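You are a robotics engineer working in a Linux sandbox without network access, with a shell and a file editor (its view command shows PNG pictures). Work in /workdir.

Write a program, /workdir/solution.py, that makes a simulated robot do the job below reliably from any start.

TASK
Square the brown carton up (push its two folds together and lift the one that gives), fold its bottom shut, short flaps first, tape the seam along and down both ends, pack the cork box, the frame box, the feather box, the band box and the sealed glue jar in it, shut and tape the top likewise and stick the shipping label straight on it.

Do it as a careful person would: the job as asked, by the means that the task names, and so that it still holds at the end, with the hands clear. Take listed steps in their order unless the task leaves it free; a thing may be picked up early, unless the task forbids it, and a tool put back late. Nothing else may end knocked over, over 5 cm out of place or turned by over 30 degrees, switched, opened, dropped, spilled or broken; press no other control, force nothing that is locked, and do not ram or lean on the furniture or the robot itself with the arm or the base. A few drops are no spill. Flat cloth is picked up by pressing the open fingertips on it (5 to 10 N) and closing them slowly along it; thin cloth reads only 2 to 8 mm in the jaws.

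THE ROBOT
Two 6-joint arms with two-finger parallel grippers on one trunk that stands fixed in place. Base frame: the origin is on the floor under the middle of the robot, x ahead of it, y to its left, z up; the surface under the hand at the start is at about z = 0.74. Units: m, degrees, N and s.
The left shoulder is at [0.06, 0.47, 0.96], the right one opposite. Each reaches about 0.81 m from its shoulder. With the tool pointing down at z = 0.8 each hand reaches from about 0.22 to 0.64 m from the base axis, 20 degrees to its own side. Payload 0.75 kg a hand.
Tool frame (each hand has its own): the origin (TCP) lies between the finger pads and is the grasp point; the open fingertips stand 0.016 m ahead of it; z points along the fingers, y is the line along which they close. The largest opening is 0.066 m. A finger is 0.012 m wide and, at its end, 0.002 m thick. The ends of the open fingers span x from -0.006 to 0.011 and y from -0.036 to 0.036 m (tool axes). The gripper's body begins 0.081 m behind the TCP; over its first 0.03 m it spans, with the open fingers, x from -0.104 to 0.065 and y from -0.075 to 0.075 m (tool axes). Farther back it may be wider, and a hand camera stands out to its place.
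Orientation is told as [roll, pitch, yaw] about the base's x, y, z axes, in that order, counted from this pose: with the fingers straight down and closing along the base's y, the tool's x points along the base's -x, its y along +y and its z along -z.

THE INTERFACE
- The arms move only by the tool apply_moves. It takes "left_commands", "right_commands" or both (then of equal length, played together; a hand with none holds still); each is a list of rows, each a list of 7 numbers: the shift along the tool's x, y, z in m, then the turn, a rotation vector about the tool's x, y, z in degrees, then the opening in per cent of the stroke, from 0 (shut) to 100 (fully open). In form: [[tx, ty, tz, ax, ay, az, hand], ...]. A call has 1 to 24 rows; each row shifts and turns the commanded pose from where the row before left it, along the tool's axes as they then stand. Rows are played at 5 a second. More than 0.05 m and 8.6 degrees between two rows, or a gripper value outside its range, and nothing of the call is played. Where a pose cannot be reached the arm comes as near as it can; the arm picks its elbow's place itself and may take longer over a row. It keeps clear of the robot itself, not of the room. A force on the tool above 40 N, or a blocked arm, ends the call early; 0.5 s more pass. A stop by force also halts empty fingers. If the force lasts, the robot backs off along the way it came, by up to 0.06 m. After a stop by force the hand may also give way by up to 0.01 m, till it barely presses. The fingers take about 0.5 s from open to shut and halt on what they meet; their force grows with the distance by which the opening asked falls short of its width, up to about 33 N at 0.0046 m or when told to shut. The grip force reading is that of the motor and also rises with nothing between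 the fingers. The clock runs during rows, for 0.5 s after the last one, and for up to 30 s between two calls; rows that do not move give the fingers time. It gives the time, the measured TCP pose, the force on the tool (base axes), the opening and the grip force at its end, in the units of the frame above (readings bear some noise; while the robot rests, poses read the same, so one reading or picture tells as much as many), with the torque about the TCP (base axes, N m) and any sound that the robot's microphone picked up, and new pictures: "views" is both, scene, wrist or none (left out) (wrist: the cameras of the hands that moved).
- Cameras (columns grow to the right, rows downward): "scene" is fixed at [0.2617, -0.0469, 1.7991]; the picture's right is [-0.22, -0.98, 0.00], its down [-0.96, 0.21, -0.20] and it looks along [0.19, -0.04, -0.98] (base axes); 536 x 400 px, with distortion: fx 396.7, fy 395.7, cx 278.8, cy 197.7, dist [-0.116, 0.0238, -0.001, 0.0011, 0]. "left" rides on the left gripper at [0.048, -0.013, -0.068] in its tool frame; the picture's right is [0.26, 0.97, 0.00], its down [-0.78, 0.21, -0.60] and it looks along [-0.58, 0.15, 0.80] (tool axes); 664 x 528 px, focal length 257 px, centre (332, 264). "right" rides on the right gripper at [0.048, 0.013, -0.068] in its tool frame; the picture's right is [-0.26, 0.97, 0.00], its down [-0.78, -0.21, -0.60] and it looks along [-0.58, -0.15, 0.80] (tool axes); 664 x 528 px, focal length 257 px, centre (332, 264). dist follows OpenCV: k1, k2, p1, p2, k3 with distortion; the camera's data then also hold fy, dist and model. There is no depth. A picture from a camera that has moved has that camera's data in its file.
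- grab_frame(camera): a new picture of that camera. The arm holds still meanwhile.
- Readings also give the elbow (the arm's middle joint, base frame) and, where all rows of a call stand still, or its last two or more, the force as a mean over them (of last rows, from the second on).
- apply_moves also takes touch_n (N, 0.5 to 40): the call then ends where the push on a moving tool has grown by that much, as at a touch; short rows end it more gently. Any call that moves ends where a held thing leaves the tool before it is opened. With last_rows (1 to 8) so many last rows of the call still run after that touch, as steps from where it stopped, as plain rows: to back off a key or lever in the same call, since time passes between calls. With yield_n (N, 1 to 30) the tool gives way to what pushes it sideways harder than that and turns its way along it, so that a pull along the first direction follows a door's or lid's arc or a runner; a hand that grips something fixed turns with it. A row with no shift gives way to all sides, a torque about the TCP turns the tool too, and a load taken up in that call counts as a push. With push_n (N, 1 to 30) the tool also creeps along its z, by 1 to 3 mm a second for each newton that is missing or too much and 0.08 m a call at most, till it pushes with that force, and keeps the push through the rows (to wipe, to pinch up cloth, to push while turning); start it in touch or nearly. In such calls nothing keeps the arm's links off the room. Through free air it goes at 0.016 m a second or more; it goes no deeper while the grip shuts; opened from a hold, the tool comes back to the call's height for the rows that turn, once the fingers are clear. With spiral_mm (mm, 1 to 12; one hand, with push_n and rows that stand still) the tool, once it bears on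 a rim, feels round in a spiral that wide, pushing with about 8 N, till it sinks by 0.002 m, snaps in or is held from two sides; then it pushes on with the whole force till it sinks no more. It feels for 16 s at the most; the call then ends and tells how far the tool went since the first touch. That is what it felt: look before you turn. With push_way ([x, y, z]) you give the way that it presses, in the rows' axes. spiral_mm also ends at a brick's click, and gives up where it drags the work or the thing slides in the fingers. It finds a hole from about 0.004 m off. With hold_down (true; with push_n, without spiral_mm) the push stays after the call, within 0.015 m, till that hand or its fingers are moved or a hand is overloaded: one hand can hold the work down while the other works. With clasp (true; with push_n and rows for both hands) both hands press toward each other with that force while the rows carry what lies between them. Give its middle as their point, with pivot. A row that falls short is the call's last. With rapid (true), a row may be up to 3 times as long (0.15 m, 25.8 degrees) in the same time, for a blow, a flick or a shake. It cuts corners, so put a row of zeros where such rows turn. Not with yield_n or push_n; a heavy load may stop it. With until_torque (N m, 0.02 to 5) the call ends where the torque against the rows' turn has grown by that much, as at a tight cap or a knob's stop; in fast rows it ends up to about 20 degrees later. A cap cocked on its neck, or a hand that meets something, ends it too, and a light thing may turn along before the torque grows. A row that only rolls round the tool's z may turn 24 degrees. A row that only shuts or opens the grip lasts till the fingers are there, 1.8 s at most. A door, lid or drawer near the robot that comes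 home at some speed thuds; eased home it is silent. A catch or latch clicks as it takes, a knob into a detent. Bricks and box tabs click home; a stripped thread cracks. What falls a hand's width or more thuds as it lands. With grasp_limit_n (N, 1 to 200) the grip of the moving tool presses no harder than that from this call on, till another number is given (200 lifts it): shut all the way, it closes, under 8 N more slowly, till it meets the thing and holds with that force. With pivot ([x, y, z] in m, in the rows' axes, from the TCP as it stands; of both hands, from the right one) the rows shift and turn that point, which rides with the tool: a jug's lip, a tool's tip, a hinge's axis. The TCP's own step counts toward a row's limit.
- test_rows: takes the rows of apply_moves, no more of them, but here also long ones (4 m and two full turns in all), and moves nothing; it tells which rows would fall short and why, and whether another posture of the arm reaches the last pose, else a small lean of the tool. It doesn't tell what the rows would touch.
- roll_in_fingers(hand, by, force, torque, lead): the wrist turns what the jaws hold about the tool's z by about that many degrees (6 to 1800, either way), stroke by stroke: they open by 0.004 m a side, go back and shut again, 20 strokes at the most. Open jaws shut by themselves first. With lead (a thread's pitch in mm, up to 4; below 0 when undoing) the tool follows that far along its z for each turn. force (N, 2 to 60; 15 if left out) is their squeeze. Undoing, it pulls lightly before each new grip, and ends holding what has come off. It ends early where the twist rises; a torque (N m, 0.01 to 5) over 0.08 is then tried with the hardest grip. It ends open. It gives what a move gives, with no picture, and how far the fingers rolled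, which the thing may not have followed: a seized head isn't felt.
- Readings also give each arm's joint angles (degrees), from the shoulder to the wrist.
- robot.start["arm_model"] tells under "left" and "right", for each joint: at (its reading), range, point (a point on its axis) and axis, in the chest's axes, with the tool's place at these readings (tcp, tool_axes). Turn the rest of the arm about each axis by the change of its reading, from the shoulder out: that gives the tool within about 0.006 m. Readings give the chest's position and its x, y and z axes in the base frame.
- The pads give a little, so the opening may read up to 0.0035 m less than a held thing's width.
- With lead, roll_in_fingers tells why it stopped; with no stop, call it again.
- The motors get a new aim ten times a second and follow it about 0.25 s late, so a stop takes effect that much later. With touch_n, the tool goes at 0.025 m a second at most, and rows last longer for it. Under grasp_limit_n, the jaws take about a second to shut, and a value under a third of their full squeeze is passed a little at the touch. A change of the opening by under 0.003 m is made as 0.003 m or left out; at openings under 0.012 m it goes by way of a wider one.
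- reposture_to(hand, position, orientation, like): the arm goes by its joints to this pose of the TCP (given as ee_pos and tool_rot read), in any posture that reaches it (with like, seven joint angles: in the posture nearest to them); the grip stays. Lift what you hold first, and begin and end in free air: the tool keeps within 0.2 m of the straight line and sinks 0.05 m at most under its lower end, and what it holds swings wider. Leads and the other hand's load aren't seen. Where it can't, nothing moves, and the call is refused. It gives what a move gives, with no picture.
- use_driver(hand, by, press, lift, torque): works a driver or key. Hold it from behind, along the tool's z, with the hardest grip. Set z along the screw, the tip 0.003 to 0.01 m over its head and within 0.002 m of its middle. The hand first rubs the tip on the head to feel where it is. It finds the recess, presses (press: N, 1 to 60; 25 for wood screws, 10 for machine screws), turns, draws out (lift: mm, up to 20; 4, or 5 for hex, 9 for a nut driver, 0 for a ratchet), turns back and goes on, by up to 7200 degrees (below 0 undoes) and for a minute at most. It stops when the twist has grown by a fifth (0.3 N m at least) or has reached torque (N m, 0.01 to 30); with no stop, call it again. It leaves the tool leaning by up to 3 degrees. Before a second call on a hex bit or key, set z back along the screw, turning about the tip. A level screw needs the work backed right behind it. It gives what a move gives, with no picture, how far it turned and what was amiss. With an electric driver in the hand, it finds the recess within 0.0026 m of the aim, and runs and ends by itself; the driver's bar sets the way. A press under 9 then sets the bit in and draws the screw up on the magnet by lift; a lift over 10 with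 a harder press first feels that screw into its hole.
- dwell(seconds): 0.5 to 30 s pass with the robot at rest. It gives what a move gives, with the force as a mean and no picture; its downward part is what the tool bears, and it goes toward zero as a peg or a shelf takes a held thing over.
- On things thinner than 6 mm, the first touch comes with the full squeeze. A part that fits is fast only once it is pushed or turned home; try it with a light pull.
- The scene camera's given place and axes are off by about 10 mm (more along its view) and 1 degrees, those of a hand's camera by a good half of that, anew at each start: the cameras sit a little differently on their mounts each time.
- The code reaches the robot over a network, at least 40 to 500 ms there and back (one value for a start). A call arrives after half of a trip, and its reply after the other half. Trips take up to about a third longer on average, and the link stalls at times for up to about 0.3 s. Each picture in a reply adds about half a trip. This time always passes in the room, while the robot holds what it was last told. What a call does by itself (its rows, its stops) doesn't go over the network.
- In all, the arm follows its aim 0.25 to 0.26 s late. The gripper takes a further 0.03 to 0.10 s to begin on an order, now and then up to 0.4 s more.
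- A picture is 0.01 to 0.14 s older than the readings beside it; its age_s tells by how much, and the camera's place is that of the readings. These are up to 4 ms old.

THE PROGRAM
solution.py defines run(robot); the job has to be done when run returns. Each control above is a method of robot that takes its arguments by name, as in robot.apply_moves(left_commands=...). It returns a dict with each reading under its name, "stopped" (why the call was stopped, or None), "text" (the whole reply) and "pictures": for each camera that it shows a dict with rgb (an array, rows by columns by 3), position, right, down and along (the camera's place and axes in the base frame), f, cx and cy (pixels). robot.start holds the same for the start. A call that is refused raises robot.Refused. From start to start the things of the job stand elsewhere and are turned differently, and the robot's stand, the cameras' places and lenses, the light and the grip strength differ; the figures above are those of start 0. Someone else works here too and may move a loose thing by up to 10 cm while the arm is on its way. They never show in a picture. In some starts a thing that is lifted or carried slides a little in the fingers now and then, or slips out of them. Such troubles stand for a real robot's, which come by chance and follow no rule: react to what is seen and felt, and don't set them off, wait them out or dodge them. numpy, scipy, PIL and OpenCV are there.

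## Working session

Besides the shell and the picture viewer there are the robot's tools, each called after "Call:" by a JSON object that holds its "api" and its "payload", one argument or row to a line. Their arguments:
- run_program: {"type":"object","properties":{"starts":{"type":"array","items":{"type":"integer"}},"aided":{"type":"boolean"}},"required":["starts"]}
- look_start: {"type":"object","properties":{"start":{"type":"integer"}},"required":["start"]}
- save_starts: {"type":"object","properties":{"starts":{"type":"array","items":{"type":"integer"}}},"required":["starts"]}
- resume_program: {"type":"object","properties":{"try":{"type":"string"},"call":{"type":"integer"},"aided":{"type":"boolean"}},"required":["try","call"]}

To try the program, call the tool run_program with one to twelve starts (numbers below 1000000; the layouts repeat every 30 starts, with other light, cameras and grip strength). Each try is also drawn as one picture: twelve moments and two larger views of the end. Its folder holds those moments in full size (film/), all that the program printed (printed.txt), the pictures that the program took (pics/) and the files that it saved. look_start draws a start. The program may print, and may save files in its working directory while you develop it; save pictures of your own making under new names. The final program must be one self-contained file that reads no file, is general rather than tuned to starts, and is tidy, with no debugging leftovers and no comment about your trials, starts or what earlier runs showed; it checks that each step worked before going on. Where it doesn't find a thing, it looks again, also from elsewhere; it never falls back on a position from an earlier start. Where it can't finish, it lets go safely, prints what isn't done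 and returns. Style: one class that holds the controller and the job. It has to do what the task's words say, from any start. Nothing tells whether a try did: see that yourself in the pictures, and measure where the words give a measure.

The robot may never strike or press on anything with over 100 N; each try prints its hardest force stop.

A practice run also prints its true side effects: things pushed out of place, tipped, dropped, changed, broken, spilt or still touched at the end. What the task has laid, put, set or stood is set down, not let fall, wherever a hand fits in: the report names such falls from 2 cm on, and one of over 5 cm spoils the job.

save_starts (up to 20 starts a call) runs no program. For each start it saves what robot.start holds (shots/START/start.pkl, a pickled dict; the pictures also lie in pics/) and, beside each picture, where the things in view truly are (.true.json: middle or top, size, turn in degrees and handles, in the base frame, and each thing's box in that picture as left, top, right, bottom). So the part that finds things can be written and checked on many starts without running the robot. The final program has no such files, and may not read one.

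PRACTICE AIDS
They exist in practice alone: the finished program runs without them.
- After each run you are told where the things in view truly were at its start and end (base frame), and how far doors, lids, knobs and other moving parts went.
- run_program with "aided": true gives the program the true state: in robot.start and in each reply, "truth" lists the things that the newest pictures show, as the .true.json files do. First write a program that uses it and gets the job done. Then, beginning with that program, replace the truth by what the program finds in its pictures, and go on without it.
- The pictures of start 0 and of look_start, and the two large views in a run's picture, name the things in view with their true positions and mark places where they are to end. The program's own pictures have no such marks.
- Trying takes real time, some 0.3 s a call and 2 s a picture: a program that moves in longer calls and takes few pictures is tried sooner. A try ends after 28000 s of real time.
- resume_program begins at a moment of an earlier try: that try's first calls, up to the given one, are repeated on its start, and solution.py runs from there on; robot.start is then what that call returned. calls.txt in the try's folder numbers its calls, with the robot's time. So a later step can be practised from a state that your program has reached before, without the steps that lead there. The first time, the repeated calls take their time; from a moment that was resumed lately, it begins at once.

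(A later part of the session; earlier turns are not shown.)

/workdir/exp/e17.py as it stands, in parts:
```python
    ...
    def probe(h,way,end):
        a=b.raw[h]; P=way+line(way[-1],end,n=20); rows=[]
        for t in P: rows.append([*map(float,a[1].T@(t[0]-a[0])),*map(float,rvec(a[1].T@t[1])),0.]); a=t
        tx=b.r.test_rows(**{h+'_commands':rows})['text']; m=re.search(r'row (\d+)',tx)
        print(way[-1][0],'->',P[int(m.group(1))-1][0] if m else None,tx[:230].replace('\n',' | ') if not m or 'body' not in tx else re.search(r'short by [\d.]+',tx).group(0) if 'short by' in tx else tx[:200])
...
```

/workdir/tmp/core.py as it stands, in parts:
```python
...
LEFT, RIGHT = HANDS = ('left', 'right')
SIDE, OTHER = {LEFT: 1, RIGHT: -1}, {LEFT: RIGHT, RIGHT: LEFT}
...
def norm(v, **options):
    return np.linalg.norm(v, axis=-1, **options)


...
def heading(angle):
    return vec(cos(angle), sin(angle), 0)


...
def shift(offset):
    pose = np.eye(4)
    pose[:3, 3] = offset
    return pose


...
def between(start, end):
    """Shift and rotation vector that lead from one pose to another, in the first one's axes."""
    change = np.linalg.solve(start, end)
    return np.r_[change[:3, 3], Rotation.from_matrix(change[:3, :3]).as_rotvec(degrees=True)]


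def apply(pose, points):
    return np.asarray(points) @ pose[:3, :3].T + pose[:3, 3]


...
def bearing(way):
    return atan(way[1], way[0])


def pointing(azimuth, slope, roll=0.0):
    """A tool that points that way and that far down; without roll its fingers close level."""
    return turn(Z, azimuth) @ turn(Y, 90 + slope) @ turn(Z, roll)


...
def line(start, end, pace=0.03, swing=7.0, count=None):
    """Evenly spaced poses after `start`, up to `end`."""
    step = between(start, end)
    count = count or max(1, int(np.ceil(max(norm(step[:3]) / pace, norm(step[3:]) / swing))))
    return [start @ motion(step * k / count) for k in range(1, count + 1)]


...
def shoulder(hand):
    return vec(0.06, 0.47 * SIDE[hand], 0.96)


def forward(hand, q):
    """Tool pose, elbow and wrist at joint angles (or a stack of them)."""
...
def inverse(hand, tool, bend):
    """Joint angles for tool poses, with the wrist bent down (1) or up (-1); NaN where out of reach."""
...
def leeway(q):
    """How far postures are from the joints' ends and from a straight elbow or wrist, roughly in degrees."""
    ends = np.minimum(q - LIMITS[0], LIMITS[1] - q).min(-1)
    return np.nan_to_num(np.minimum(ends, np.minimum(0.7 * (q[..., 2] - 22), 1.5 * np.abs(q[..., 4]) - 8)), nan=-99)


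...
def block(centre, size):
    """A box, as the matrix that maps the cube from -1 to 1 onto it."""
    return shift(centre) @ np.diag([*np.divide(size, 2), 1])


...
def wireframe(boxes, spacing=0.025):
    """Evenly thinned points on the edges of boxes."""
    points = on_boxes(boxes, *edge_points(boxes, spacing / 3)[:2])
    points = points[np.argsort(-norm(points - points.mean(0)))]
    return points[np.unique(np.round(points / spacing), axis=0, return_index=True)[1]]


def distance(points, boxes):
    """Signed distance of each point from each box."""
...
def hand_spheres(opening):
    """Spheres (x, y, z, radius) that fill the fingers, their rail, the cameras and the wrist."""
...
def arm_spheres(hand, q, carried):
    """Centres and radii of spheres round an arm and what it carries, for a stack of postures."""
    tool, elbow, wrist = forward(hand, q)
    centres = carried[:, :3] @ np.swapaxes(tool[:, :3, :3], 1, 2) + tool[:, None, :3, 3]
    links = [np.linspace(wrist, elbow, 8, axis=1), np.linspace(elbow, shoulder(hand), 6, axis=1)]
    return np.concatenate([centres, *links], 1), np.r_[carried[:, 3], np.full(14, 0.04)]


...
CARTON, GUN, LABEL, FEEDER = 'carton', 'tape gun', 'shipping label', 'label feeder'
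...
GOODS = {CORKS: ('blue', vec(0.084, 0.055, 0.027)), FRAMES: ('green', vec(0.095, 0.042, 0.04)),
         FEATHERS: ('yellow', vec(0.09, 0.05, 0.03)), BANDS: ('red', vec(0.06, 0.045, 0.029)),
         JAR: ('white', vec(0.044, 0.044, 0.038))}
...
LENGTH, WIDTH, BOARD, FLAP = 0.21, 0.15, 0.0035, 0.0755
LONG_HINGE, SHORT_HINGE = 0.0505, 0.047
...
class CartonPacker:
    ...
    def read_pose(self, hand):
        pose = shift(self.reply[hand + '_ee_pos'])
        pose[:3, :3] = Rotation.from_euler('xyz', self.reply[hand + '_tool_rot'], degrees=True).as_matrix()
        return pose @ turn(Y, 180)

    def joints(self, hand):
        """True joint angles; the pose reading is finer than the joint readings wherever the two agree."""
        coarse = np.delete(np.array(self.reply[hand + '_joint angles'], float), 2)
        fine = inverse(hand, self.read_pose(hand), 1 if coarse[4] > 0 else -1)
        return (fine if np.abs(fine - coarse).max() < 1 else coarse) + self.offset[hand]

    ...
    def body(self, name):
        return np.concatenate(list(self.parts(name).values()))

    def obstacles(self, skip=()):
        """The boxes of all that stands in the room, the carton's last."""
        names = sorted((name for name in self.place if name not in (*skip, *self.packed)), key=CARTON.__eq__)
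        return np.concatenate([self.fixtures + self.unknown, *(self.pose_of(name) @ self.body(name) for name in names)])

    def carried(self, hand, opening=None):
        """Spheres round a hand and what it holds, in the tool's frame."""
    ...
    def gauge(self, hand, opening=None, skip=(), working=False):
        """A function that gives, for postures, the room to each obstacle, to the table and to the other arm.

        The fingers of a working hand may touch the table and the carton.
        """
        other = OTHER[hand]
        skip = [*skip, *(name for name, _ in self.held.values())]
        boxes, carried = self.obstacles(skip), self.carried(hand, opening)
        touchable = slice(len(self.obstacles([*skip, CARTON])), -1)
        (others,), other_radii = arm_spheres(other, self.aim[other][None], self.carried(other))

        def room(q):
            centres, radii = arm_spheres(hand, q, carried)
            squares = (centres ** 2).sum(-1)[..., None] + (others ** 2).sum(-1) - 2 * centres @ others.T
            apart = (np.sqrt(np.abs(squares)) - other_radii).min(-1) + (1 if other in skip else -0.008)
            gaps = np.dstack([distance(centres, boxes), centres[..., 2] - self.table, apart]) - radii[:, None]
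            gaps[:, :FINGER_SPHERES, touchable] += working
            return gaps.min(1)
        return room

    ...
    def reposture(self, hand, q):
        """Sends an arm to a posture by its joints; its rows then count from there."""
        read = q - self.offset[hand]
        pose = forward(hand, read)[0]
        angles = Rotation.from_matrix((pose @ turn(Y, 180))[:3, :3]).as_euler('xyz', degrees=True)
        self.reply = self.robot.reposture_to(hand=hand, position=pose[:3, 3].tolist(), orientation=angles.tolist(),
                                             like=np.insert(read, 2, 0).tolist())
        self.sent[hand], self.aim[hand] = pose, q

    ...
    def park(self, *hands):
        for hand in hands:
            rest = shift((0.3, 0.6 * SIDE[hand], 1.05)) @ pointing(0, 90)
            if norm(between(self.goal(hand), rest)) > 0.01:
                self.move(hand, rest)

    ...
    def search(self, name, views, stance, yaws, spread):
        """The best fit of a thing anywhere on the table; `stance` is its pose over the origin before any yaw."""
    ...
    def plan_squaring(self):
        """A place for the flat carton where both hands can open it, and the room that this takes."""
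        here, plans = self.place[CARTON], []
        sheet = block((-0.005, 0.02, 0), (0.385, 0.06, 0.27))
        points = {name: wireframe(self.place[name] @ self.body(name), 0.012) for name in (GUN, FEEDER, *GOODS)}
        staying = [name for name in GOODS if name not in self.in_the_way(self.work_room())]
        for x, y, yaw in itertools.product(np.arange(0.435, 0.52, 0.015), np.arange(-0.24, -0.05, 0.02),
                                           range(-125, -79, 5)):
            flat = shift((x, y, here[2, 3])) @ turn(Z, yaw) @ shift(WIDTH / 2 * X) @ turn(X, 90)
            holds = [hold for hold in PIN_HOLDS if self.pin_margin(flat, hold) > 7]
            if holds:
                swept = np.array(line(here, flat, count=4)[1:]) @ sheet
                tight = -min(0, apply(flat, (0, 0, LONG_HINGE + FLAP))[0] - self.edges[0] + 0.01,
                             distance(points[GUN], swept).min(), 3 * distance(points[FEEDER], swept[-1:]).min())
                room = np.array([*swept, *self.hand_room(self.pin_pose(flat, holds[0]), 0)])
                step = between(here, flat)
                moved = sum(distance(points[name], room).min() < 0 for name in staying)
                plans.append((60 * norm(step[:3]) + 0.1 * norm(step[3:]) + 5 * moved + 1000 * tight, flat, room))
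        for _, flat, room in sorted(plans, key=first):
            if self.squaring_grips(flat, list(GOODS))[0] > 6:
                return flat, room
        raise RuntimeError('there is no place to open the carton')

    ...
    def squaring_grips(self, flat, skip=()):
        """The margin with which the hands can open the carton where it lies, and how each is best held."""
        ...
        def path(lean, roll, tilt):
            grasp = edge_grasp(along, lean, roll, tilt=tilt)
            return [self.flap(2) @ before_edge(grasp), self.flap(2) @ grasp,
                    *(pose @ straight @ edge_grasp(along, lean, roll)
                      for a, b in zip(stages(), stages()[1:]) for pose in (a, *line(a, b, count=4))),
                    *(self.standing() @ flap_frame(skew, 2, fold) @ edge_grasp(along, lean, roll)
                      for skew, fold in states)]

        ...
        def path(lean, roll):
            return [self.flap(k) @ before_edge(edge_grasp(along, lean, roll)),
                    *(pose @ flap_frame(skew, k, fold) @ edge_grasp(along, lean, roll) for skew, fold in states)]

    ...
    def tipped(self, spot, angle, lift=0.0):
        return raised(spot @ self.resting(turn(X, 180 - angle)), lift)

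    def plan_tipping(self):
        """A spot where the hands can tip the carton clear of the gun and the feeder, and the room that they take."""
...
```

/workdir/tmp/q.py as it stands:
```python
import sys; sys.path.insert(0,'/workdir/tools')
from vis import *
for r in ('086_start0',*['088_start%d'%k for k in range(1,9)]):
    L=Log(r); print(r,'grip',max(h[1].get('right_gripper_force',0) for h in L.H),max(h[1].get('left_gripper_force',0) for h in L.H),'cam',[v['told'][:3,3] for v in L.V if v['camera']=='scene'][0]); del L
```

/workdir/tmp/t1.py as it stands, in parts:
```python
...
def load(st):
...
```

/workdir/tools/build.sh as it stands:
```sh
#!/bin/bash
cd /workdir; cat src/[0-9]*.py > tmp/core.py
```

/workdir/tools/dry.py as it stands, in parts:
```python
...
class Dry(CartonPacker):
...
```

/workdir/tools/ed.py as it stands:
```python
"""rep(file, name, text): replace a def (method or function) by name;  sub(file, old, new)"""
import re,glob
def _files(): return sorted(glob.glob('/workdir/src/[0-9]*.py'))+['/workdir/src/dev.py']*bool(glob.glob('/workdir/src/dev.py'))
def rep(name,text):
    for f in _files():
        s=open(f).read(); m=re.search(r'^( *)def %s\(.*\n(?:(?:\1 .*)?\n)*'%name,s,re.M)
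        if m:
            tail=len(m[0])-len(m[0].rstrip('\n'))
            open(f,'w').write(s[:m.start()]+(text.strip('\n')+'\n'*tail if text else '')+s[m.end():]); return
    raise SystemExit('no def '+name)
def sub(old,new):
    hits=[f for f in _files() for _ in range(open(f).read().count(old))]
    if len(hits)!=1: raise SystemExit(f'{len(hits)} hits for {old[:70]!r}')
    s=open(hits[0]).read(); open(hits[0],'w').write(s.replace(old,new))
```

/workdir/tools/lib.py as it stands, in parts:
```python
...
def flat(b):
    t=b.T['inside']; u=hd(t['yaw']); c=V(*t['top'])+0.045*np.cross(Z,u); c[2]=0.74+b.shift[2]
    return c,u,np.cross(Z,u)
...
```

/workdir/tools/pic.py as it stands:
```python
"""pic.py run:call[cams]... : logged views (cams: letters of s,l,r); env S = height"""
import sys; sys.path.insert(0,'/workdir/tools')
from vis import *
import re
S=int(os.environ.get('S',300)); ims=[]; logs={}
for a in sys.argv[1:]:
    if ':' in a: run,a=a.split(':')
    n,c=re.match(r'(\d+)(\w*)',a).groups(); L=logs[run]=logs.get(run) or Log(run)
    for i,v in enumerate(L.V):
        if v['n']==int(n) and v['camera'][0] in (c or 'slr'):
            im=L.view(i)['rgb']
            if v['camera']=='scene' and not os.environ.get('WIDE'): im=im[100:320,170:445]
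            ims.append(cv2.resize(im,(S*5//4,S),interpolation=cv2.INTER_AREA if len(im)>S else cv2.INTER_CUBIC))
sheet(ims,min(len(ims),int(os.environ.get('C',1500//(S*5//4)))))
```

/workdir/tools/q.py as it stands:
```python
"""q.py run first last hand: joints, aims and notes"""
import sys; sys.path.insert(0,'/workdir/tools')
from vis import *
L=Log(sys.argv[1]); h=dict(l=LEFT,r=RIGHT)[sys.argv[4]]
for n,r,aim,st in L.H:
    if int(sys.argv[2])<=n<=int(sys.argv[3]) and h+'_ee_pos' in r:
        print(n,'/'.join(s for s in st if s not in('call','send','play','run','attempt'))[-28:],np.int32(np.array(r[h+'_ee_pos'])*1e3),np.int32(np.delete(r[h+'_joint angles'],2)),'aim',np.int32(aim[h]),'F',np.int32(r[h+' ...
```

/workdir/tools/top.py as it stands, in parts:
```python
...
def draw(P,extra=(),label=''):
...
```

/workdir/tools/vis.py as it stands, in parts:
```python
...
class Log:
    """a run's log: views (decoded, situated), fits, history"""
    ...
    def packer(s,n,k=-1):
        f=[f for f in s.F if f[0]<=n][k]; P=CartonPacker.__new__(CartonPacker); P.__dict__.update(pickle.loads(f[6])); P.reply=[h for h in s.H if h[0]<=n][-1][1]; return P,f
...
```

```bash
cd /workdir; cat exp/e17.py | head -40; python3 - <<'E'
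import sys; sys.path.insert(0,'tools')
from vis import *
for q in ([15,-2,159,58,22,156],[-21.5,-5.6,152.8,59.7,54.5,97.9]):
    (c,),r=arm_spheres(RIGHT,np.array([q],float),hand_spheres(.066))
    d=distance(c,block((0,0,.796),(.36,1.2,.062))[None])[:,0]-r
    k=np.argsort(d)[:3]; print('base',k,d[k],c[k])
    d=norm((c-shoulder(RIGHT))[:,:2])-r; k=np.argsort(d[:-14])[:3]; print('axis',k,d[k],c[k])
E
```

```text
import re
def main(b):
    b.verbose=False
    b.jgo(R_,V(0.3,-0.65,1.05),rpy(0,0,0))
    def probe(h,way,end):
        a=b.raw[h]; P=way+line(way[-1],end,n=20); rows=[]
        for t in P: rows.append([*map(float,a[1].T@(t[0]-a[0])),*map(float,rvec(a[1].T@t[1])),0.]); a=t
        tx=b.r.test_rows(**{h+'_commands':rows})['text']; m=re.search(r'row (\d+)',tx)
        print(way[-1][0],'->',P[int(m.group(1))-1][0] if m else None,tx[:230].replace('\n',' | ') if not m or 'body' not in tx else re.search(r'short by [\d.]+',tx).group(0) if 'short by' in tx else tx[:200])
    R=rpy(0,0,0); b.jgo(L,V(0.33,0.15,1.0),R,g=0)
    for x,y in ((0.1,0.15),(0.1,0.0),(0.0,0.0),(0.15,0.0),(0.18,0.0),(0.2,0.0),(0.22,0.0),(0.25,0),(0.2,0.2)):
        probe(L,[(V(x,y,1.0),R),(V(x,y,0.9),R)],(V(x,y,0.7),R))
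    for y,z in ((0,0.83),(0,0.8),(0,0.77),(0,0.74),(0,0.70),(0.2,0.8),(0.2,0.74)):
        probe(L,[(V(0.33,y,z),R)],(V(0.13,y,z),R))
    R=rpy(0,0,170)
    for y,z in ((0,0.74),(0,0.70),(0.15,0.66),(0.15,0.62)):
        probe(L,[(V(0.36,0.15,0.9),rpy(0,0,-90)),(V(0.36,y,z),rpy(0,0,-179))],(V(0.16,y,z),rpy(0,0,-179)))
base [12 16 32] [0.023 0.026 0.029] [[ 0.216 -0.411  0.824]
 [ 0.216 -0.419  0.843]
 [ 0.206 -0.44   0.864]]
axis [41 37 39] [0.087 0.095 0.1  ] [[ 0.123 -0.384  0.923]
 [ 0.13  -0.378  0.904]
 [ 0.148 -0.388  0.916]]
base [37 36 41] [0.061 0.071 0.073] [[ 0.17  -0.5    0.908]
 [ 0.164 -0.489  0.918]
 [ 0.161 -0.514  0.92 ]]
axis [40 36 41] [0.081 0.086 0.09 ] [[ 0.155 -0.502  0.93 ]
 [ 0.164 -0.489  0.918]
 [ 0.161 -0.514  0.92 ]]
```

```bash
cd /workdir; cat > exp/f1.py <<'E'
def main(P):
    P.park(*HANDS); out=[]; rng=np.random.default_rng(1)
    for hand in HANDS:
      n=0
      while n<70:
        az=rng.uniform(-30,80)*-SIDE[hand]; z=rng.uniform(.76,1.1)
        att=pointing(rng.uniform(0,360),rng.uniform(25,90),rng.uniform(-180,180))
        path=[shift(shoulder(hand)*(1,1,0)+z*Z+r*heading(az))@att for r in np.arange(.38,.13,-.0115)]
        q=inverse(hand,np.array(path),1)
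        if leeway(q[:8]).min()<8: continue
        q0=P.joints(hand); via=forward(hand,(q0+q[0])/2)[0]
        a=P.sent[hand]; rows=[]
        for t in [via]+path: rows.append([*map(float,between(a,t)),100.]); a=t
        try: tx=P.robot.r.test_rows(**{hand+'_commands':rows})['text']
        except Exception as e: print(repr(e)[:100]); continue
        n+=1; out.append((hand,q,tx))
    pickle.dump(out,open('probe.pkl','wb'))
E
tools/build.sh; cat tmp/core.py src/dev.py exp/f1.py > solution.py
```

```text
(no output)
```

Call:
{"api": "run_program", "payload": {
  "starts": [0],
  "aided": true
}}

```text
start 0: the program ran to its end; ended at 29 s after 142 calls; force stops 0; side effects: none; picture: runs/090_start0/film.png
truly, at the start (base frame, m): brown carton middle [0.39, -0.174, 0.742], turned -68.0 degrees; cork box middle [0.325, 0.031, 0.753], turned 174.0 degrees; brown carton inside top [0.348, -0.191, 0.818], turned -68.0 degrees; frame box middle [0.448, 0.032, 0.76], turned 171.0 degrees; feather box middle [0.336, 0.216, 0.755], turned 150.0 degrees; band box middle [0.481, 0.24, 0.754], turned 179.0 degrees; sealed glue jar middle [0.467, 0.149, 0.759], turned -27.0 degrees; shipping label middle [0.568, 0.125, 0.815], turned -110.0 degrees; brown carton left bottom flap middle [0.3, -0.178, 0.748], turned to 0.0 degrees (shut 90.0, open 0.0); brown carton left wall middle [0.378, -0.146, 0.748], turned to 2.0 degrees (shut 90.0, open 0.0); brown carton front bottom flap middle [0.307, -0.208, 0.742], turned to 0.0 degrees (shut 90.0, open 0.0); brown carton left top flap middle [0.457, -0.115, 0.748], turned to 0.0 degrees (shut 90.0, open 0.0); brown carton front top flap middle [0.472, -0.141, 0.742], turned to 0.0 degrees (shut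 90.0, open 0.0); brown carton back bottom flap middle [0.363, -0.347, 0.751], turned to 0.0 degrees (shut 90.0, open 0.0); brown carton back wall middle [0.446, -0.313, 0.751], turned to 178.0 degrees (shut 90.0, open 0.0); label feeder middle [0.593, 0.116, 0.777], turned -110.0 degrees
truly, at the end (base frame, m): brown carton middle [0.39, -0.174, 0.742], turned -68.0 degrees; cork box middle [0.325, 0.031, 0.753], turned 174.0 degrees; brown carton inside top [0.348, -0.191, 0.818], turned -68.0 degrees; frame box middle [0.448, 0.032, 0.76], turned 171.0 degrees; feather box middle [0.336, 0.216, 0.755], turned 150.0 degrees; band box middle [0.481, 0.24, 0.754], turned 179.0 degrees; sealed glue jar middle [0.467, 0.149, 0.759], turned -27.0 degrees; shipping label middle [0.568, 0.125, 0.815], turned -110.0 degrees; glued skirt middle [0.355, -0.758, 0.781], turned 90.0 degrees; glued skirt middle [0.445, -0.758, 0.781], turned 90.0 degrees; red tape gun middle [0.476, -0.519, 0.769], turned 13.0 degrees; glued skirt middle [0.4, -0.842, 0.781], turned 90.0 degrees; glued skirt middle [0.535, -0.758, 0.781], turned 90.0 degrees; brown carton right bottom flap middle [0.378, -0.373, 0.744], turned to -0.0 degrees (shut 90.0, open 0.0); brown carton back bottom flap middle [0.363, -0.347, 0.751], turned to 0.0 degrees (shut 90.0, open 0.0); glued skirt middle [0.49, -0.842, 0.781], turned 90.0 degrees
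truly, parts that move: brown carton left bottom flap turns from 90 (shut) to 0 (open) degrees: 0 at the start, 0 to 0 on the way, 0 at the end; brown carton left wall turns from 90 (shut) to 0 (open) degrees: 2 at the start, 2 to 2 on the way, 2 at the end; brown carton front bottom flap turns from 90 (shut) to 0 (open) degrees: 0 at the start, 0 to 0 on the way, 0 at the end; brown carton left top flap turns from 90 (shut) to 0 (open) degrees: 0 at the start, 0 to 0 on the way, 0 at the end; brown carton front top flap turns from 90 (shut) to 0 (open) degrees: 0 at the start, 0 to 0 on the way, 0 at the end; brown carton back bottom flap turns from 90 (shut) to 0 (open) degrees: 0 at the start, 0 to 0 on the way, 0 at the end; brown carton back wall turns from 90 (shut) to 0 (open) degrees: 178 at the start, 178 to 178 on the way, 178 at the end; brown carton back top flap turns from 90 (shut) to 0 (open) degrees: 0 at the start, 0 to 0 on the way, 0 at the end
```

```bash
cd /workdir; python3 - <<'E'
import sys; sys.path.insert(0,'tools')
from vis import *
O=pickle.load(open('runs/090_start0/probe.pkl','rb'))
R=[]
for hand,q,tx in O:
    m=re.search(r"row (\d+)[^\n]*?(body|reach|limit|range|end)",tx)
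    if not m or m[2]!='body': continue
    k=int(m[1])-2
    if k<1 or np.isnan(q[k]).any(): continue
    c,r=arm_spheres(hand,q[k:k+1],hand_spheres(.066)); c=c[0][:-14]; r=r[:-14]
    d=norm((c-shoulder(hand))[:,:2])-r; j=d.argmin(); b=(distance(c,block((0,0,.796),(.36,1.2,.062))[None])[:,0]-r).min()
    R.append((int(c[j,2]*1e3),int(d[j]*1e3),int(b*1e3),j,int(q[k,2]),int(q[k,0])))
print(len(R)); print(*sorted(R))
E
```

```text
60
(830, 155, -7, np.int64(15), 139, 33) (832, 110, 0, np.int64(1), 133, 27) (834, 215, 3, np.int64(0), 116, 35) (835, 108, -9, np.int64(14), 151, 0) (840, 107, -17, np.int64(15), 151, 36) (848, 163, -6, np.int64(2), 121, 45) (852, 106, -13, np.int64(14), 153, 10) (854, 94, -3, np.int64(34), 160, 0) (857, 112, -5, np.int64(21), 159, -11) (857, 176, -10, np.int64(21), 148, 53) (859, 90, -9, np.int64(34), 160, 17) (859, 110, -11, np.int64(21), 154, 24) (863, 112, -9, np.int64(34), 161, -35) (863, 153, -11, np.int64(33), 143, 53) (864, 105, -7, np.int64(32), 151, -13) (873, 89, 7, np.int64(40), 153, 4) (873, 97, -16, np.int64(33), 161, -33) (874, 208, 2, np.int64(36), 123, 80) (875, 98, 0, np.int64(14), 150, 43) (877, 108, 41, np.int64(2), 141, -10) (885, 107, 44, np.int64(1), 138, -10) (886, 147, 9, np.int64(3), 129, 69) (887, 88, 27, np.int64(40), 159, 2) (889, 216, 0, np.int64(40), 128, 61) (893, 82, 24, np.int64(41), 156, 7) (895, 73, 39, np.int64(41), 167, -20) (896, 98, 27, np.int64(44), 163, -24) (898, 99, -7, np.int64(37), 147, -14) (899, 87, -4, np.int64(37), 146, 49) (900, 99, 7, np.int64(20), 159, 9) (913, 88, -10, np.int64(34), 153, -36) (914, 106, -9, np.int64(41), 155, 46) (922, 230, -5, np.int64(34), 126, 69) (923, 85, -14, np.int64(44), 168, 0) (928, 53, 12, np.int64(34), 166, 18) (928, 93, 0, np.int64(33), 154, -9) (929, 91, 48, np.int64(14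), 147, -5) (932, 150, 6, np.int64(32), 144, 53) (940, 107, 12, np.int64(34), 150, 55) (945, 56, 87, np.int64(33), 165, 85) (947, 80, 20, np.int64(33), 156, 51) (948, 62, 30, np.int64(32), 161, -38) (950, 102, 29, np.int64(20), 148, 0) (950, 170, -6, np.int64(37), 129, 34) (967, 79, 41, np.int64(21), 156, 0) (970, 39, 75, np.int64(37), 156, -40) (970, 57, 83, np.int64(33), 158, 42) (973, 33, 17, np.int64(44), 178, 34) (973, 73, 47, np.int64(20), 155, 37) (980, 25, 44, np.int64(37), 156, 121) (982, 37, 73, np.int64(20), 159, -70) (986, 15, 61, np.int64(41), 159, 3) (992, 58, 35, np.int64(44), 171, 14) (1003, 93, 16, np.int64(44), 166, 54) (1029, 123, 10, np.int64(44), 158, 39) (1042, 25, 84, np.int64(44), 172, 111) (1048, 60, 72, np.int64(44), 165, 13) (1062, 52, 35, np.int64(44), 164, -1) (1069, -10, 107, np.int64(44), 168, -112) (1088, 29, 58, np.int64(44), 163, 35)
```

```bash
cd /workdir; python3 - <<'E'
import sys; sys.path.insert(0,'tools')
from ed import *
sub("self.sent[hand], self.aim[hand] = pose, q","self.sent[hand], self.aim[hand] = self.read_pose(hand), q")
sub("""            gaps = np.dstack([distance(centres, boxes), centres[..., 2] - self.table, apart]) - radii[:, None]
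""","""            own = norm((centres - shoulder(hand))[..., :2]) - 0.11 + (np.arange(len(radii)) >= len(carried))
            gaps = np.dstack([distance(centres, boxes), centres[..., 2] - self.table, apart, own]) - radii[:, None]
""")
sub("touchable = slice(len(self.obstacles([*skip, CARTON])), -1)","touchable = slice(len(self.obstacles([*skip, CARTON])), -2)")
sub("the room to each obstacle, to the table and to the other arm.","the room to each obstacle, the table, the other arm and the shoulder.")
E
for s in 1 2 3 8; do echo == $s; awk '/^STEP 1/,/^STEP 2/' runs/088_start$s/printed.txt | grep -E "see carto|lift" | cut -c1-90 | head -24; done
```

```text
== 1
  59 see carto sh0.92 x1 d1 ?
  104 see carto sh0.92 x1 d1 at 399,-192,749/-66 nz-0 err -0,-2,-1/-0.3 sq 2(2) 
  118 see carto sh0.94 x2 d41 ?
  120 see carto sh0.94 x1 d0 ?
  123 see carto sh0.86 x1 d1 at 402,-187,749/-102 nz-0 err 1,-3,-3/-0.8 sq 2(0) 
  132 see carto sh0.92 x2 d25 at 415,-251,749/-109 nz-0 err 1,-3,-3/-0.2 sq 2(0) 
  136 see carto sh0.87 x1 d1 at 415,-251,749/-109 nz-0 err 0,-3,-3/-0.6 sq 2(0) 
  144 see carto sh0.90 x1 d4 at 396,-243,749/-117 nz-0 err 0,-3,-3/-0.6 sq 2(0) 
  151 see carto sh0.73 x1 d3 at 396,-243,749/-117 nz0 err -1,-1,-3/-1.4 sq 2(0) 
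  159 see carto sh0.68 x1 d7 at 401,-249,749/-118 nz0 err -1,-0,-3/-1.3 sq 2(0) 
  160 MISHAP open_carton:1340 lift_fold:1364 touch:1323 go:653 play:608 send:634 at 401,-2
== 2
  59 see carto sh0.91 x1 d0 ?
  106 see carto sh0.85 x1 d1 at 442,-300,746/-80 nz0 err 2,-0,-1/0.1 sq 2(2) 
  116 see carto sh0.90 x1 d19 at 424,-266,746/-102 nz-0 err 2,-1,-1/-0.4 sq 2(2) 
  120 see carto sh0.88 x1 d1 at 424,-266,746/-102 nz-0 err 1,-1,-1/0.2 sq 2(2) 
  129 see carto sh0.83 x1 d7 at 413,-266,746/-113 nz0 err 1,-1,-1/0.2 sq 2(2) 
  133 MISHAP open_carton:1340 lift_fold:1351 move:824 travel:815 play:608 send:634 at 413,
  139 see carto sh0.92 x1 d1 at 413,-266,746/-113 nz0 err 1,-1,-2/-0.3 sq 2(4) 
  141 see carto sh0.92 x1 d0 at 413,-266,746/-113 nz0 err 1,-1,-2/-0.3 sq 2(4) 
  144 MISHAP open_carton:1340 lift_fold:1351 move:824 travel:815 play:608 send:634 at 413,
  150 see carto sh0.94 x1 d0 at 413,-266,746/-113 nz0 err 1,-1,-1/-0.3 sq 2(4) 
  152 see carto sh0.93 x1 d0 at 413,-266,746/-113 nz0 err 1,-1,-1/-0.3 sq 2(4) 
  155 MISHAP open_carton:1340 lift_fold:1351 move:824 travel:815 play:608 send:634 at 413,
  161 see carto sh0.93 x1 d0 at 413,-266,746/-113 nz0 err 1,-1,-1/-0.3 sq 2(3) 
  163 see carto sh0.93 x1 d0 at 413,-266,746/-113 nz0 err 1,-1,-1/-0.3 sq 2(3) 
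  166 MISHAP open_carton:1340 lift_fold:1351 move:824 travel:815 play:608 send:634 at 413,
ERR 171 RuntimeError('a pose is out of reach') ['attempt:2016', 'open_carton:1340', 'lift_
== 3
  59 see carto sh0.90 x1 d2 ?
  122 see carto sh0.86 x1 d2 at 478,-270,748/-75 nz0 err 3,-4,-1/0.1 sq 2(2) 
  132 see carto sh0.79 x1 d27 at 491,-244,748/-94 nz-0 err 3,-2,-1/-0.9 sq 2(2) 
  136 see carto sh0.88 x1 d3 at 491,-244,748/-94 nz-0 err 2,-3,-1/0.2 sq 2(2) 
  144 see carto sh0.88 x1 d10 at 493,-233,748/-100 nz0 err 2,-2,-1/0.1 sq 2(2) 
  150 see carto sh0.89 x1 d2 at 493,-233,748/-100 nz-0 err 1,-1,-0/0.2 sq 2(2) 
  158 see carto sh0.86 x1 d7 at 497,-235,748/-102 nz0 err 1,-1,-0/0.2 sq 2(2) 
  164 lift 0.91 at 502,-217,794/-102 nz-0 err -0,0,1/0.1 sq 41(42) rb3 l e-3,0,-1 F-6,8,20
  175 see carto sh0.89 x1 d4 at 504,-207,804/-102 nz-0 err 1,-1,-1/0.2 sq 51(51) 
== 8
  59 see carto sh0.96 x1 d1 ?
  84 see carto sh0.92 x1 d0 at 453,-310,748/-67 nz0 err 0,-1,-1/0.1 sq 2(2) 
  95 see carto sh0.84 x1 d16 at 431,-267,748/-101 nz0 err 0,-1,-1/-0.1 sq 2(2) 
  99 see carto sh0.85 x1 d0 at 431,-267,748/-101 nz0 err 0,-1,-1/-0.0 sq 2(2) 
  107 see carto sh0.83 x1 d4 at 423,-269,748/-108 nz0 err -0,-1,-1/0.1 sq 2(2) 
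  111 see carto sh0.84 x1 d0 at 423,-269,748/-108 nz0 err -0,-1,-1/0.1 sq 2(2) 
  119 see carto sh0.85 x1 d2 at 424,-270,748/-108 nz-0 err 0,-1,-1/-0.0 sq 2(2) 
  123 see carto sh0.88 x1 d0 at 424,-270,748/-108 nz-0 err 0,-1,-1/-0.1 sq 2(2) 
  131 see carto sh0.85 x1 d3 at 425,-271,748/-109 nz0 err 0,-0,-1/0.2 sq 2(2) 
  137 see carto sh0.88 x1 d1 at 425,-271,748/-109 nz-0 err 1,-1,-0/0.1 sq 2(2) 
  145 see carto sh0.87 x1 d8 at 430,-274,748/-111 nz0 err 1,-1,-0/0.2 sq 2(2) 
  151 lift 0.71 at 440,-252,797/-110 nz1 err -3,-5,-1/-0.5 sq 42(42) rb3 l e2,3,-2 F-4,12,
  162 see carto sh0.84 x1 d9 at 446,-245,802/-109 nz-0 err 1,-0,-1/-0.1 sq 49(50) 
```

```bash
cd /workdir; python3 tools/q.py 088_start1 104 113 r; S=380 python3 tools/pic.py 088_start1:104s 118s 132s
```

```text
104 slide_flat/see/see/look/look [ 397 -178  816] [ 39  27  99   3  48 -15] aim [ 40  27 100   1  48 -14] F [-5 -6  1]
105 n_carton/slide_flat/touch/go [ 397 -178  783] [ 39  31 100   3  43 -15] aim [ 40  31 100   1  44 -14] F [2 2 2]
106 carton/slide_flat/touch/trim [ 395 -181  782] [ 39  31 101   3  43 -15] aim [ 40  31 100   1  44 -14] F [ 6  6 -3]
107 n_carton/slide_flat/touch/go [ 395 -182  770] [ 39  32 101   3  41 -15] aim [ 40  33 101   1  41 -14] F [2 1 4]
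108 open_carton/slide_flat/press [ 395 -183  770] [ 39  32 101   3  41 -15] aim [ 40  33 101   1  41 -14] F [-1  0 18]
109 dule>/open_carton/slide_flat [ 389 -183  769] [ 40  32 102   2  40   0] aim [41 35 97 -4 45 56] F [6 9 5]
110 dule>/open_carton/slide_flat [ 406 -184  769] [39 34 99  1 42 14] aim [41 35 97 -4 45 56] F [ -7 -11  16]
111 dule>/open_carton/slide_flat [ 394 -180  769] [ 41  33 101  -1  42  32] aim [41 35 97 -4 45 56] F [4 8 5]
112 dule>/open_carton/slide_flat [ 403 -184  770] [40 34 97 -1 46 42] aim [41 35 97 -4 45 56] F [3 2 2] stopped in row 24
113 t_go_safely/park/move/travel [ 403 -184  770] [40 34 97 -1 46 42] aim [40 34 97 -3 46 43] F [3 2 1]
```

View /workdir/tmp/a.png

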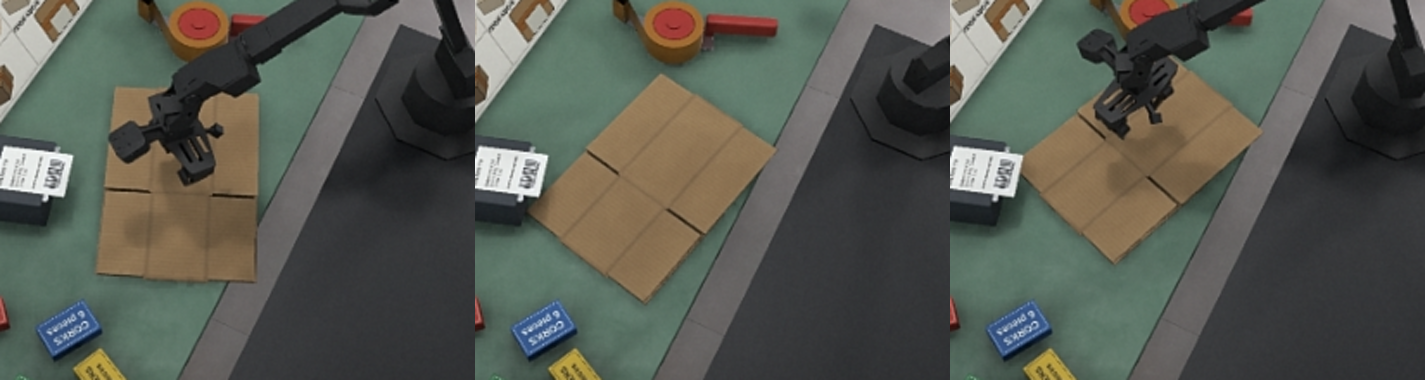

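```bash
cd /workdir; cat tools/dry.py; cat tools/top.py
```

```text
"""dry.py first_step last_step [layouts]: kinematic dry run with perfect perception"""
import os; os.environ['OMP_NUM_THREADS']=os.environ['OPENBLAS_NUM_THREADS']='1'
import sys,pickle,traceback,time,copy; sys.path.insert(0,'/workdir/tmp')
import core
from core import *
np.set_printoptions(precision=3,suppress=True,linewidth=200)
VERB=int(os.environ.get('V',0))
class Dry(CartonPacker):
    def __init__(s,k):
        class R: start={}; reposture_to=dwell=lambda *a,**k:{}
        s.aim={h:inverse(h,shift((0.3,0.6*SIDE[h],1.05))@pointing(0,90),1) for h in HANDS}
        super().__init__(R()); s.__dict__.update(pickle.load(open('/workdir/tmp/layouts.pkl','rb'))[k]); s.unknown=[]; s.out=[]; s.calls=s.pics=0; s.g={}
    def read_pose(s,h): return forward(h,s.aim[h])[0]
    def joints(s,h): return s.aim[h]
    def gap(s,h): return s.g.get(h,.002) if s.opening[h]==0 else s.opening[h]
    def pick(s,h,n,g,w,*a,**k): s.g[h]=w; r=super().pick(h,n,g,w,*a,**k); del s.g[h]; s.pk=getattr(s,'pk','')+(n[:2] if h==LEFT else n[:2].upper()); return r
    def command(s,h,q,f): s.aim[h]=q; return np.eye(4)
    def send(s,rows,**k): s.sent={h:np.eye(4) for h in HANDS}; s.calls+=1+len(rows)//24
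    def play(s,paths,*a,**k):
        st=[f for f in traceback.extract_stack() if f.name not in('play','go','go_by','touch','press','grip','trim','go_both')][-1]
        for h,p in paths.items():
            q=s.posture(h,np.array(p)); m=leeway(q).min()
            if m<3: s.note(f'LEE {st.name}:{st.lineno} {h[0]} {m:.0f} {q[leeway(q).argmin()].round()}')
            elif st.name!='travel':
                r=s.gauge(h,None,[n for n in (*GOODS,GUN,LABEL,FEEDER) if n!=FEEDER and distance(s.goal(h)[None,:3,3],s.place[n]@s.body(n)).min()<.075]+s.packed,True)(q[::-3]).min(0); r[-2]+=.004
                if h in s.held or st.name=="fold_short_flap": r[-14:-1]+=1
                if r.min()<-.002: s.note(f'HIT {st.name}:{st.lineno} {h[0]} {r.min()*1e3:.0f} {r.argmin()-len(r)}')
        super().play(paths,*a,**k)
    def note(s,t):
        if re.match(r'HIT (fold_long_flaps:\d+ r -\d+ -7|(lay|rub)_label:\d+ r -\d -1$)',t) or 'HIT' in t and s.holds(LABEL): return
        if not any(o.split()[:2]==t.split()[:2] for o in s.out): s.out.append(t)
    def look(s,*c): s.pics+=len(c); return []
    def see(s,n,c='abc',*a,**k): s.pics+=len(c); return 0
    def fit(s,n,v,p,*a,**k): return 1,p,s.bends.copy()
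    def review(s): s.pics+=1
    def check_grip(s,h,*c): s.pics+=1; return True
    def see_fold(s,k,v): return 90
    def reposture(s,h,q): s.aim[h]=q
    def taped_share(s,*a): return 1
    def find(s,*a,**k): return True
    def trace(s,*a): pass
    def best(s,h,o,*a,**k):
        o=list(o)
        if VERB>1 and traceback.extract_stack()[-2].name==os.environ.get('FN'):
            room=s.gauge(h,k.get('opening'),k.get('skip',()),True); R=[]
            for x in o:
                q=s.posture(h,np.array(a[0](*x)),k.get('bend',1)); l=leeway(q); g=room(np.nan_to_num(q)); i,j=np.unravel_index(g.argmin(),g.shape)
                R.append((-min(l.min(),1e3*g.min())+99*(np.abs(np.diff(q,axis=0,prepend=q[:1])).max()>150),f'{x} lee {l.min():.0f}@{l.argmin()} {q[l.argmin()].round()} room {g.min()*1e3:.0f}@{i} box {j},{j-g.shape[1]}'))
            for r in sorted(R)[:int(os.environ.get('TOP',4))]: print(h,r[1])
        r=super().best(h,o,*a,**k)
        if VERB: s.out.append(str(r).replace(" ",""))
        return r
def one(k):
    P=Dry(k); t=time.time(); f=f'/workdir/tmp/dry/{k}_%d.pkl'
    try:
        if A>1: P.__dict__.update(pickle.load(open(f%A,'rb')))
        for i,(w,step) in list(enumerate(P.steps()))[A:B+1]:
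            step(); pickle.dump({a:b for a,b in P.__dict__.items() if a not in('robot','out','pk')},open(f%(i+1),'wb'))
    except Exception as e: P.out.append(f'ERR {e!r} '+' '.join(f'{f.name}:{f.lineno}' for f in traceback.extract_tb(e.__traceback__)[1:]))
    c=P.place[CARTON]; return f'{k} '+(f'{time.time()-t:.0f}s c{P.calls} p{P.pics} ({c[0,3]:.2f},{c[1,3]:.2f},{bearing(c[:3,0]):.0f}) '+getattr(P,'pk','')+' ')*bool(VERB)+' '.join(P.out)
if __name__=='__main__':
    import multiprocessing as mp; os.makedirs('/workdir/tmp/dry',exist_ok=True); A,B=map(int,sys.argv[1:3])
    for l in mp.Pool(2).imap(one,list(map(int,sys.argv[3:])) or range(30)): print(l[:int(os.environ.get('W',260))],end='\n' if len(l)>4 else '')
"""top.py layout_step ... : top view of cached dry states"""
import sys; sys.path.insert(0,'/workdir/tools')
from vis import *
def draw(P,extra=(),label=''):
    im=np.full((330,540,3),255,np.uint8); px=lambda p:np.int32(np.c_[(0.45-p[:,1])*450,(0.85-p[:,0])*450])
    for b in [*P.obstacles()]: cv2.polylines(im,[cv2.convexHull(px(apply(b,CORNERS)))],True,(0,0,0))
    for b in extra: cv2.polylines(im,[cv2.convexHull(px(apply(b,CORNERS)))],True,(255,0,0))
    for n in GOODS:
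        if n not in P.packed: cv2.putText(im,n[:2],tuple(px(P.place[n][None,:3,3])[0]-(7,-4)),0,.4,(0,0,255))
    cv2.polylines(im,[px(np.array([[P.edges[0],-.8],P.edges,[.85,P.edges[1]]]))],False,(0,160,0)); cv2.putText(im,label,(5,20),0,.6,(0,0,0))
    for x in np.arange(.2,.8,.1):
        for y in np.arange(-.7,.45,.1): cv2.circle(im,tuple(px(np.array([[x,y]]))[0]),2 if abs(y)<.01 else 1,(200,120,0),-1)
    return im
if __name__=='__main__':
    ims=[]
    for a in sys.argv[1:]:
        P=CartonPacker.__new__(CartonPacker); P.__dict__.update(pickle.load(open(f'/workdir/tmp/dry/{a}.pkl','rb'))); ims.append(draw(P,label=a))
    sheet(ims,min(3,len(ims)))
```

```bash
cd /workdir; python3 - <<'E'
import sys; sys.path.insert(0,'tools')
from ed import *
sub("swept = np.array(line(here, flat, count=4)[1:]) @ sheet","swept = np.array(line(here, flat, count=6)[1:]) @ sheet")
sub("3 * distance(points[FEEDER], swept[-1:]).min())","3 * distance(points[FEEDER], swept).min())")
s=open('tools/dry.py').read()
s=s.replace("r[-2]+=.004","r[-3]+=.004").replace("r[-14:-1]+=1","r[-15:-2]+=1").replace("r -\\d+ -7|","r -\\d+ -8|").replace("r -\\d -1$","r -\\d -2$")
open('tools/dry.py','w').write(s)
E
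tools/build.sh; cat > tmp/sq.py <<'E'
import sys; sys.argv=['',1,1]; sys.path.insert(0,'/workdir/tools')
from dry import *
def f(k):
    P=Dry(k); here=P.place[CARTON]
    try: flat,room=P.plan_squaring()
    except Exception as e: return f'{k} {e}'
    pts={n:wireframe(P.place[n]@P.body(n),.012) for n in (GUN,FEEDER)}
    return f"{k}: {here[0,3]:.2f},{here[1,3]:.2f}/{bearing(here[:3,0]):.0f}>{flat[0,3]:.2f},{flat[1,3]:.2f}/{bearing(flat[:3,0]):.0f} e{1e3*(apply(flat,(0,0,LONG_HINGE+FLAP))[0]-P.edges[0]+.01):.0f} g{1e3*distance(pts[GUN],room[:5]).min():.0f} f{1e3*distance(pts[FEEDER],room[:5]).min():.0f} m{P.squaring_grips(flat,list(GOODS))[0]:.0f}"
import multiprocessing as mp
print(*mp.Pool(2).map(f,range(30)),sep=' | ')
E
time python3 tmp/sq.py
```

```text
0: 0.42,-0.24/-68>0.45,-0.21/-105 e84 g14 f83 m7 | 1: 0.40,-0.19/-66>0.40,-0.18/-120 e18 g93 f-4 m6 | 2: 0.44,-0.30/-80>0.42,-0.23/-115 e54 g2 f5 m10 | 3: 0.50,-0.27/-75>0.49,-0.23/-105 e119 g17 f30 m7 | 4: 0.54,-0.23/-82>0.50,-0.19/-95 e73 g40 f25 m7 | 5: 0.49,-0.22/-56>0.48,-0.21/-100 e73 g34 f153 m6 | 6: 0.38,-0.33/-77>0.41,-0.28/-120 e43 g77 f99 m7 | 7: 0.51,-0.14/-74>0.52,-0.13/-85 e91 g7 f38 m7 | 8: 0.45,-0.31/-67>0.45,-0.27/-115 e94 g61 f90 m7 | 9: 0.53,-0.22/-83>0.48,-0.21/-100 e108 g-0 f22 m6 | 10: 0.42,-0.24/-86>0.42,-0.25/-115 e59 g100 f20 m10 | 11: 0.42,-0.14/-90>0.48,-0.14/-90 e109 g0 f71 m9 | 12: 0.51,-0.31/-96>0.47,-0.25/-110 e101 g77 f22 m7 | 13: 0.42,-0.24/-68>0.50,-0.21/-100 e158 g1 f16 m7 | 14: 0.44,-0.14/-61>0.45,-0.13/-105 e69 g45 f21 m7 | 15: 0.52,-0.28/-79>0.49,-0.23/-105 e74 g107 f79 m7 | 16: 0.43,-0.22/-65>0.45,-0.21/-105 e59 g18 f117 m7 | 17: 0.49,-0.19/-70>0.50,-0.18/-90 e84 g75 f78 m8 | 18: 0.41,-0.18/-82>0.45,-0.19/-105 e79 g24 f127 m7 | 19: 0.47,-0.18/-91>0.47,-0.17/-95 e133 g3 f107 m7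 | 20: 0.43,-0.18/-90>0.45,-0.17/-105 e94 g82 f49 m7 | 21: 0.42,-0.28/-103>0.42,-0.27/-115 e104 g39 f61 m8 | 22: 0.39,-0.30/-104>0.41,-0.28/-120 e68 g31 f122 m7 | 23: 0.45,-0.28/-96>0.45,-0.27/-115 e94 g50 f53 m7 | 24: 0.48,-0.26/-61>0.47,-0.25/-110 e116 g69 f45 m7 | 25: 0.41,-0.17/-102>0.42,-0.19/-115 e79 g93 f67 m10 | 26: 0.49,-0.24/-80>0.49,-0.23/-105 e144 g58 f40 m7 | 27: 0.40,-0.30/-99>0.41,-0.28/-120 e48 g97 f134 m7 | 28: 0.38,-0.19/-76>0.45,-0.19/-105 e124 g14 f18 m7 | 29: 0.40,-0.24/-95>0.40,-0.24/-120 e33 g118 f133 m6
real	0m14.388s
user	0m27.553s
sys	0m0.065s
```

```bash
cd /workdir; awk '/^STEP 5/,/MISHAP/' runs/088_start4/printed.txt | sed 's/ *$//' | head -14 | cut -c1-170; python3 - <<'E'
import sys; sys.path.insert(0,'tools')
from vis import *
L=Log('088_start4'); P,f=L.packer(320); P.random=np.random.default_rng(0)
spot,room=P.plan_tipping(); print(spot[:3,3],bearing(spot[:3,0]), between(P.place[CARTON],P.tipped(spot,0)), P.place[CARTON])
E
```

```text
STEP 5 turn the carton over call 285 12:24:30 cpu 80 pics 95
  296 see carto sh0.74 x1 d1 at 405,-137,865/142 nz-90 err 1,-0,0/0.3 sq 88(91) lb90 rb91 bb90
  301 clasp at 382,-144,865/110 nz-90 err 24,8,0/32.4 sq 88(91) lb90 rb90 bb90 fb90 l e3,2,-3 F0,3,-3 r e-0,-6,-1 F11,-11,-4
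  305 see carto sh0.76 x4 d42 at 381,-142,865/110 nz-90 err 1,-1,-1/0.1 sq 88(91) lb90 rb90 bb90 fb90
  308 see carto sh0.79 x1 d0 at 381,-142,865/110 nz-90 err 1,-1,-0/0.1 sq 88(91) lb90 rb90 bb90
  313 clasp at 381,-143,865/110 nz-90 err 1,0,-1/0.7 sq 88(91) lb90 rb90 bb90 fb90 l e-0,2,-1 F-8,16,2 r e2,-4,-0 F-3,-11,2
  317 see carto sh0.73 x4 d43 at 381,-143,865/110 nz-90 err 1,-0,-1/0.4 sq 88(91) lb90 rb90 fb90 bb90
  320 see carto sh0.80 x1 d1 at 381,-143,865/110 nz-90 err 1,-0,-0/0.3 sq 88(91) lb90 rb90 bb90
  325 clasp at 379,-145,866/110 nz-90 err 3,2,-1/0.4 sq 88(91) lb90 rb90 fb90 bb90 l e-0,1,-2 F-8,16,2 r e2,-5,2 F-3,-11,2
  329 see carto sh0.72 x5 d45 at 379,-144,865/110 nz-90 err 1,-0,-1/0.2 sq 88(91) lb90 rb90 fb90 bb90
  332 see carto sh0.80 x1 d1 at 379,-144,865/110 nz-90 err 1,-1,-0/0.3 sq 88(91) lb90 rb90 bb90
  337 clasp at 378,-145,866/109 nz-90 err 3,-0,-1/0.5 sq 88(91) lb90 rb90 fb90 bb90 l e-3,1,-1 F-8,17,2 r e2,-4,2 F-4,-11,1
  341 see carto sh0.73 x4 d46 at 377,-143,865/110 nz-90 err 1,-1,-1/0.1 sq 88(91) lb90 rb90 fb90 bb90
  344 see carto sh0.78 x1 d1 at 377,-143,865/110 nz-90 err 1,-0,-0/0.2 sq 88(91) lb90 rb90 bb90
[ 0.42 -0.13  0.  ] -72.0 [ 0.001 -0.04  -0.    -0.    -0.     2.179] [[ 0.345 -0.939 -0.     0.382]
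 [-0.939 -0.345 -0.    -0.143]
 [ 0.     0.    -1.     0.865]
 [ 0.     0.     0.     1.   ]]
```

```bash
cd /workdir; python3 tools/q.py 088_start6 110 123 r; sed 's/ *$//' runs/088_start6/printed.txt | awk '$1>=100 && $1<=123' | cut -c1-150; S=380 python3 tools/pic.py 088_start6:116r 122r; python3 - <<'E'
import sys; sys.path.insert(0,'tools')
from top import *
L=Log('088_start6'); P,f=L.packer(116)
a=cv2.imread('tmp/a.png'); b=draw(P); c,r=arm_spheres(RIGHT,P.aim[RIGHT][None],P.carried(RIGHT))
for p,rr in zip(c[0],r): cv2.circle(b,(int((0.45-p[1])*450),int((0.85-p[0])*450)),int(rr*450),(0,0,255))
b=cv2.resize(b,None,fx=380/330,fy=380/330); cv2.imwrite('tmp/a.png',np.hstack([a,b[:380]]))
E
```

```text
110 pick/see/see/look/look [605 -98 796] [ 40  56  58 -32  38  56] aim [ 41  56  58 -35  35  55] F [ 9  8 -4]
111 room/<genexpr>/ferry/pick/go [605 -98 790] [ 40  56  58 -33  37  56] aim [ 41  57  57 -35  35  55] F [-6 -5  3]
112 room/<genexpr>/ferry/pick/go [606 -99 756] [ 39  60  57 -35  35  58] aim [ 41  60  56 -38  32  58] F [-8 -6  4]
113 om/<genexpr>/ferry/pick/grip [608 -99 758] [ 39  60  57 -36  35  60] aim [ 41  60  56 -38  32  58] F [-4 -2  3]
114 genexpr>/ferry/pick/go_by/go [ 604 -102  811] [ 39  54  57 -31  40  54] aim [ 41  54  57 -33  37  52] F [ 0  0 -3]
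115 nexpr>/ferry/put/move/travel [420  53 829] [ 62  46  70 -39  34  63] aim [ 62  47  70 -39  32  61] F [0 9 9]
116 rry/put/check_grip/look/look [419  53 829] [ 62  46  70 -39  34  63] aim [ 62  47  70 -39  32  61] F [1 8 8]
117 _room/<genexpr>/ferry/put/go [419  56 824] [ 61  49  63 -27  41  52] aim [ 60  55  60 -23  39  46] F [0 3 6] stopped in row 5
118 t_go_safely/park/move/travel [419  55 824] [ 61  49  64 -28  40  52] aim [ 62  49  63 -29  38  51] F [-1  3  6]
119 ule>/let_go_safely/reposture [419  55 824] [ 61  49  64 -28  40  52] aim [ 62  49  63 -29  38  51] F [-1  2  5]
120 dule>/let_go_safely/withdraw [418  56 874] [ 61  44  63 -25  45  48] aim [ 62  45  61 -26  44  46] F [ 0  0 -3]
121 ule>/let_go_safely/reposture [416  53 865] [ 61  45  62 -24  46  48] aim [ 62  45  61 -26  44  46] F [ -5 -10   0]
122 et_go_safely/put/move/travel [602 -98 801] [ 38  60  43 -16  54  39] aim [ 39  59  43 -18  51  38] F [-8 -6  1]
123 ely/put/check_grip/look/look [602 -98 801] [ 38  60  43 -16  54  39] aim [ 39  59  43 -18  51  38] F [-6 -6  1]
  101 see frame sh0.80 x1 d2 err 8,-2,-0/1
  107 see band  sh0.81 x1 d3 err 1,2,0/1
  110 see band  sh0.87 x1 d2 err 2,2,0/1
  116 grip 0.79 [ -1.   0.   2.  -0. -10.  -0.] err 0,1,0/2 tilt12 r e-3,11,10 F1,8,9
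  117 MISHAP open_carton:1335 make_room:1236 <genexpr>:1236 ferry:1214 put:1152 go:653 play:608 send:627 at 386,-325,746/-77 nz0 err 5,-1,-1/0.6 sq 2(
  123 grip 0.80 [ -2.   0.   1.  -0. -16.  -0.] err 2,2,-1/2 tilt16 r e-4,-1,-15 F-6,-6,1
```

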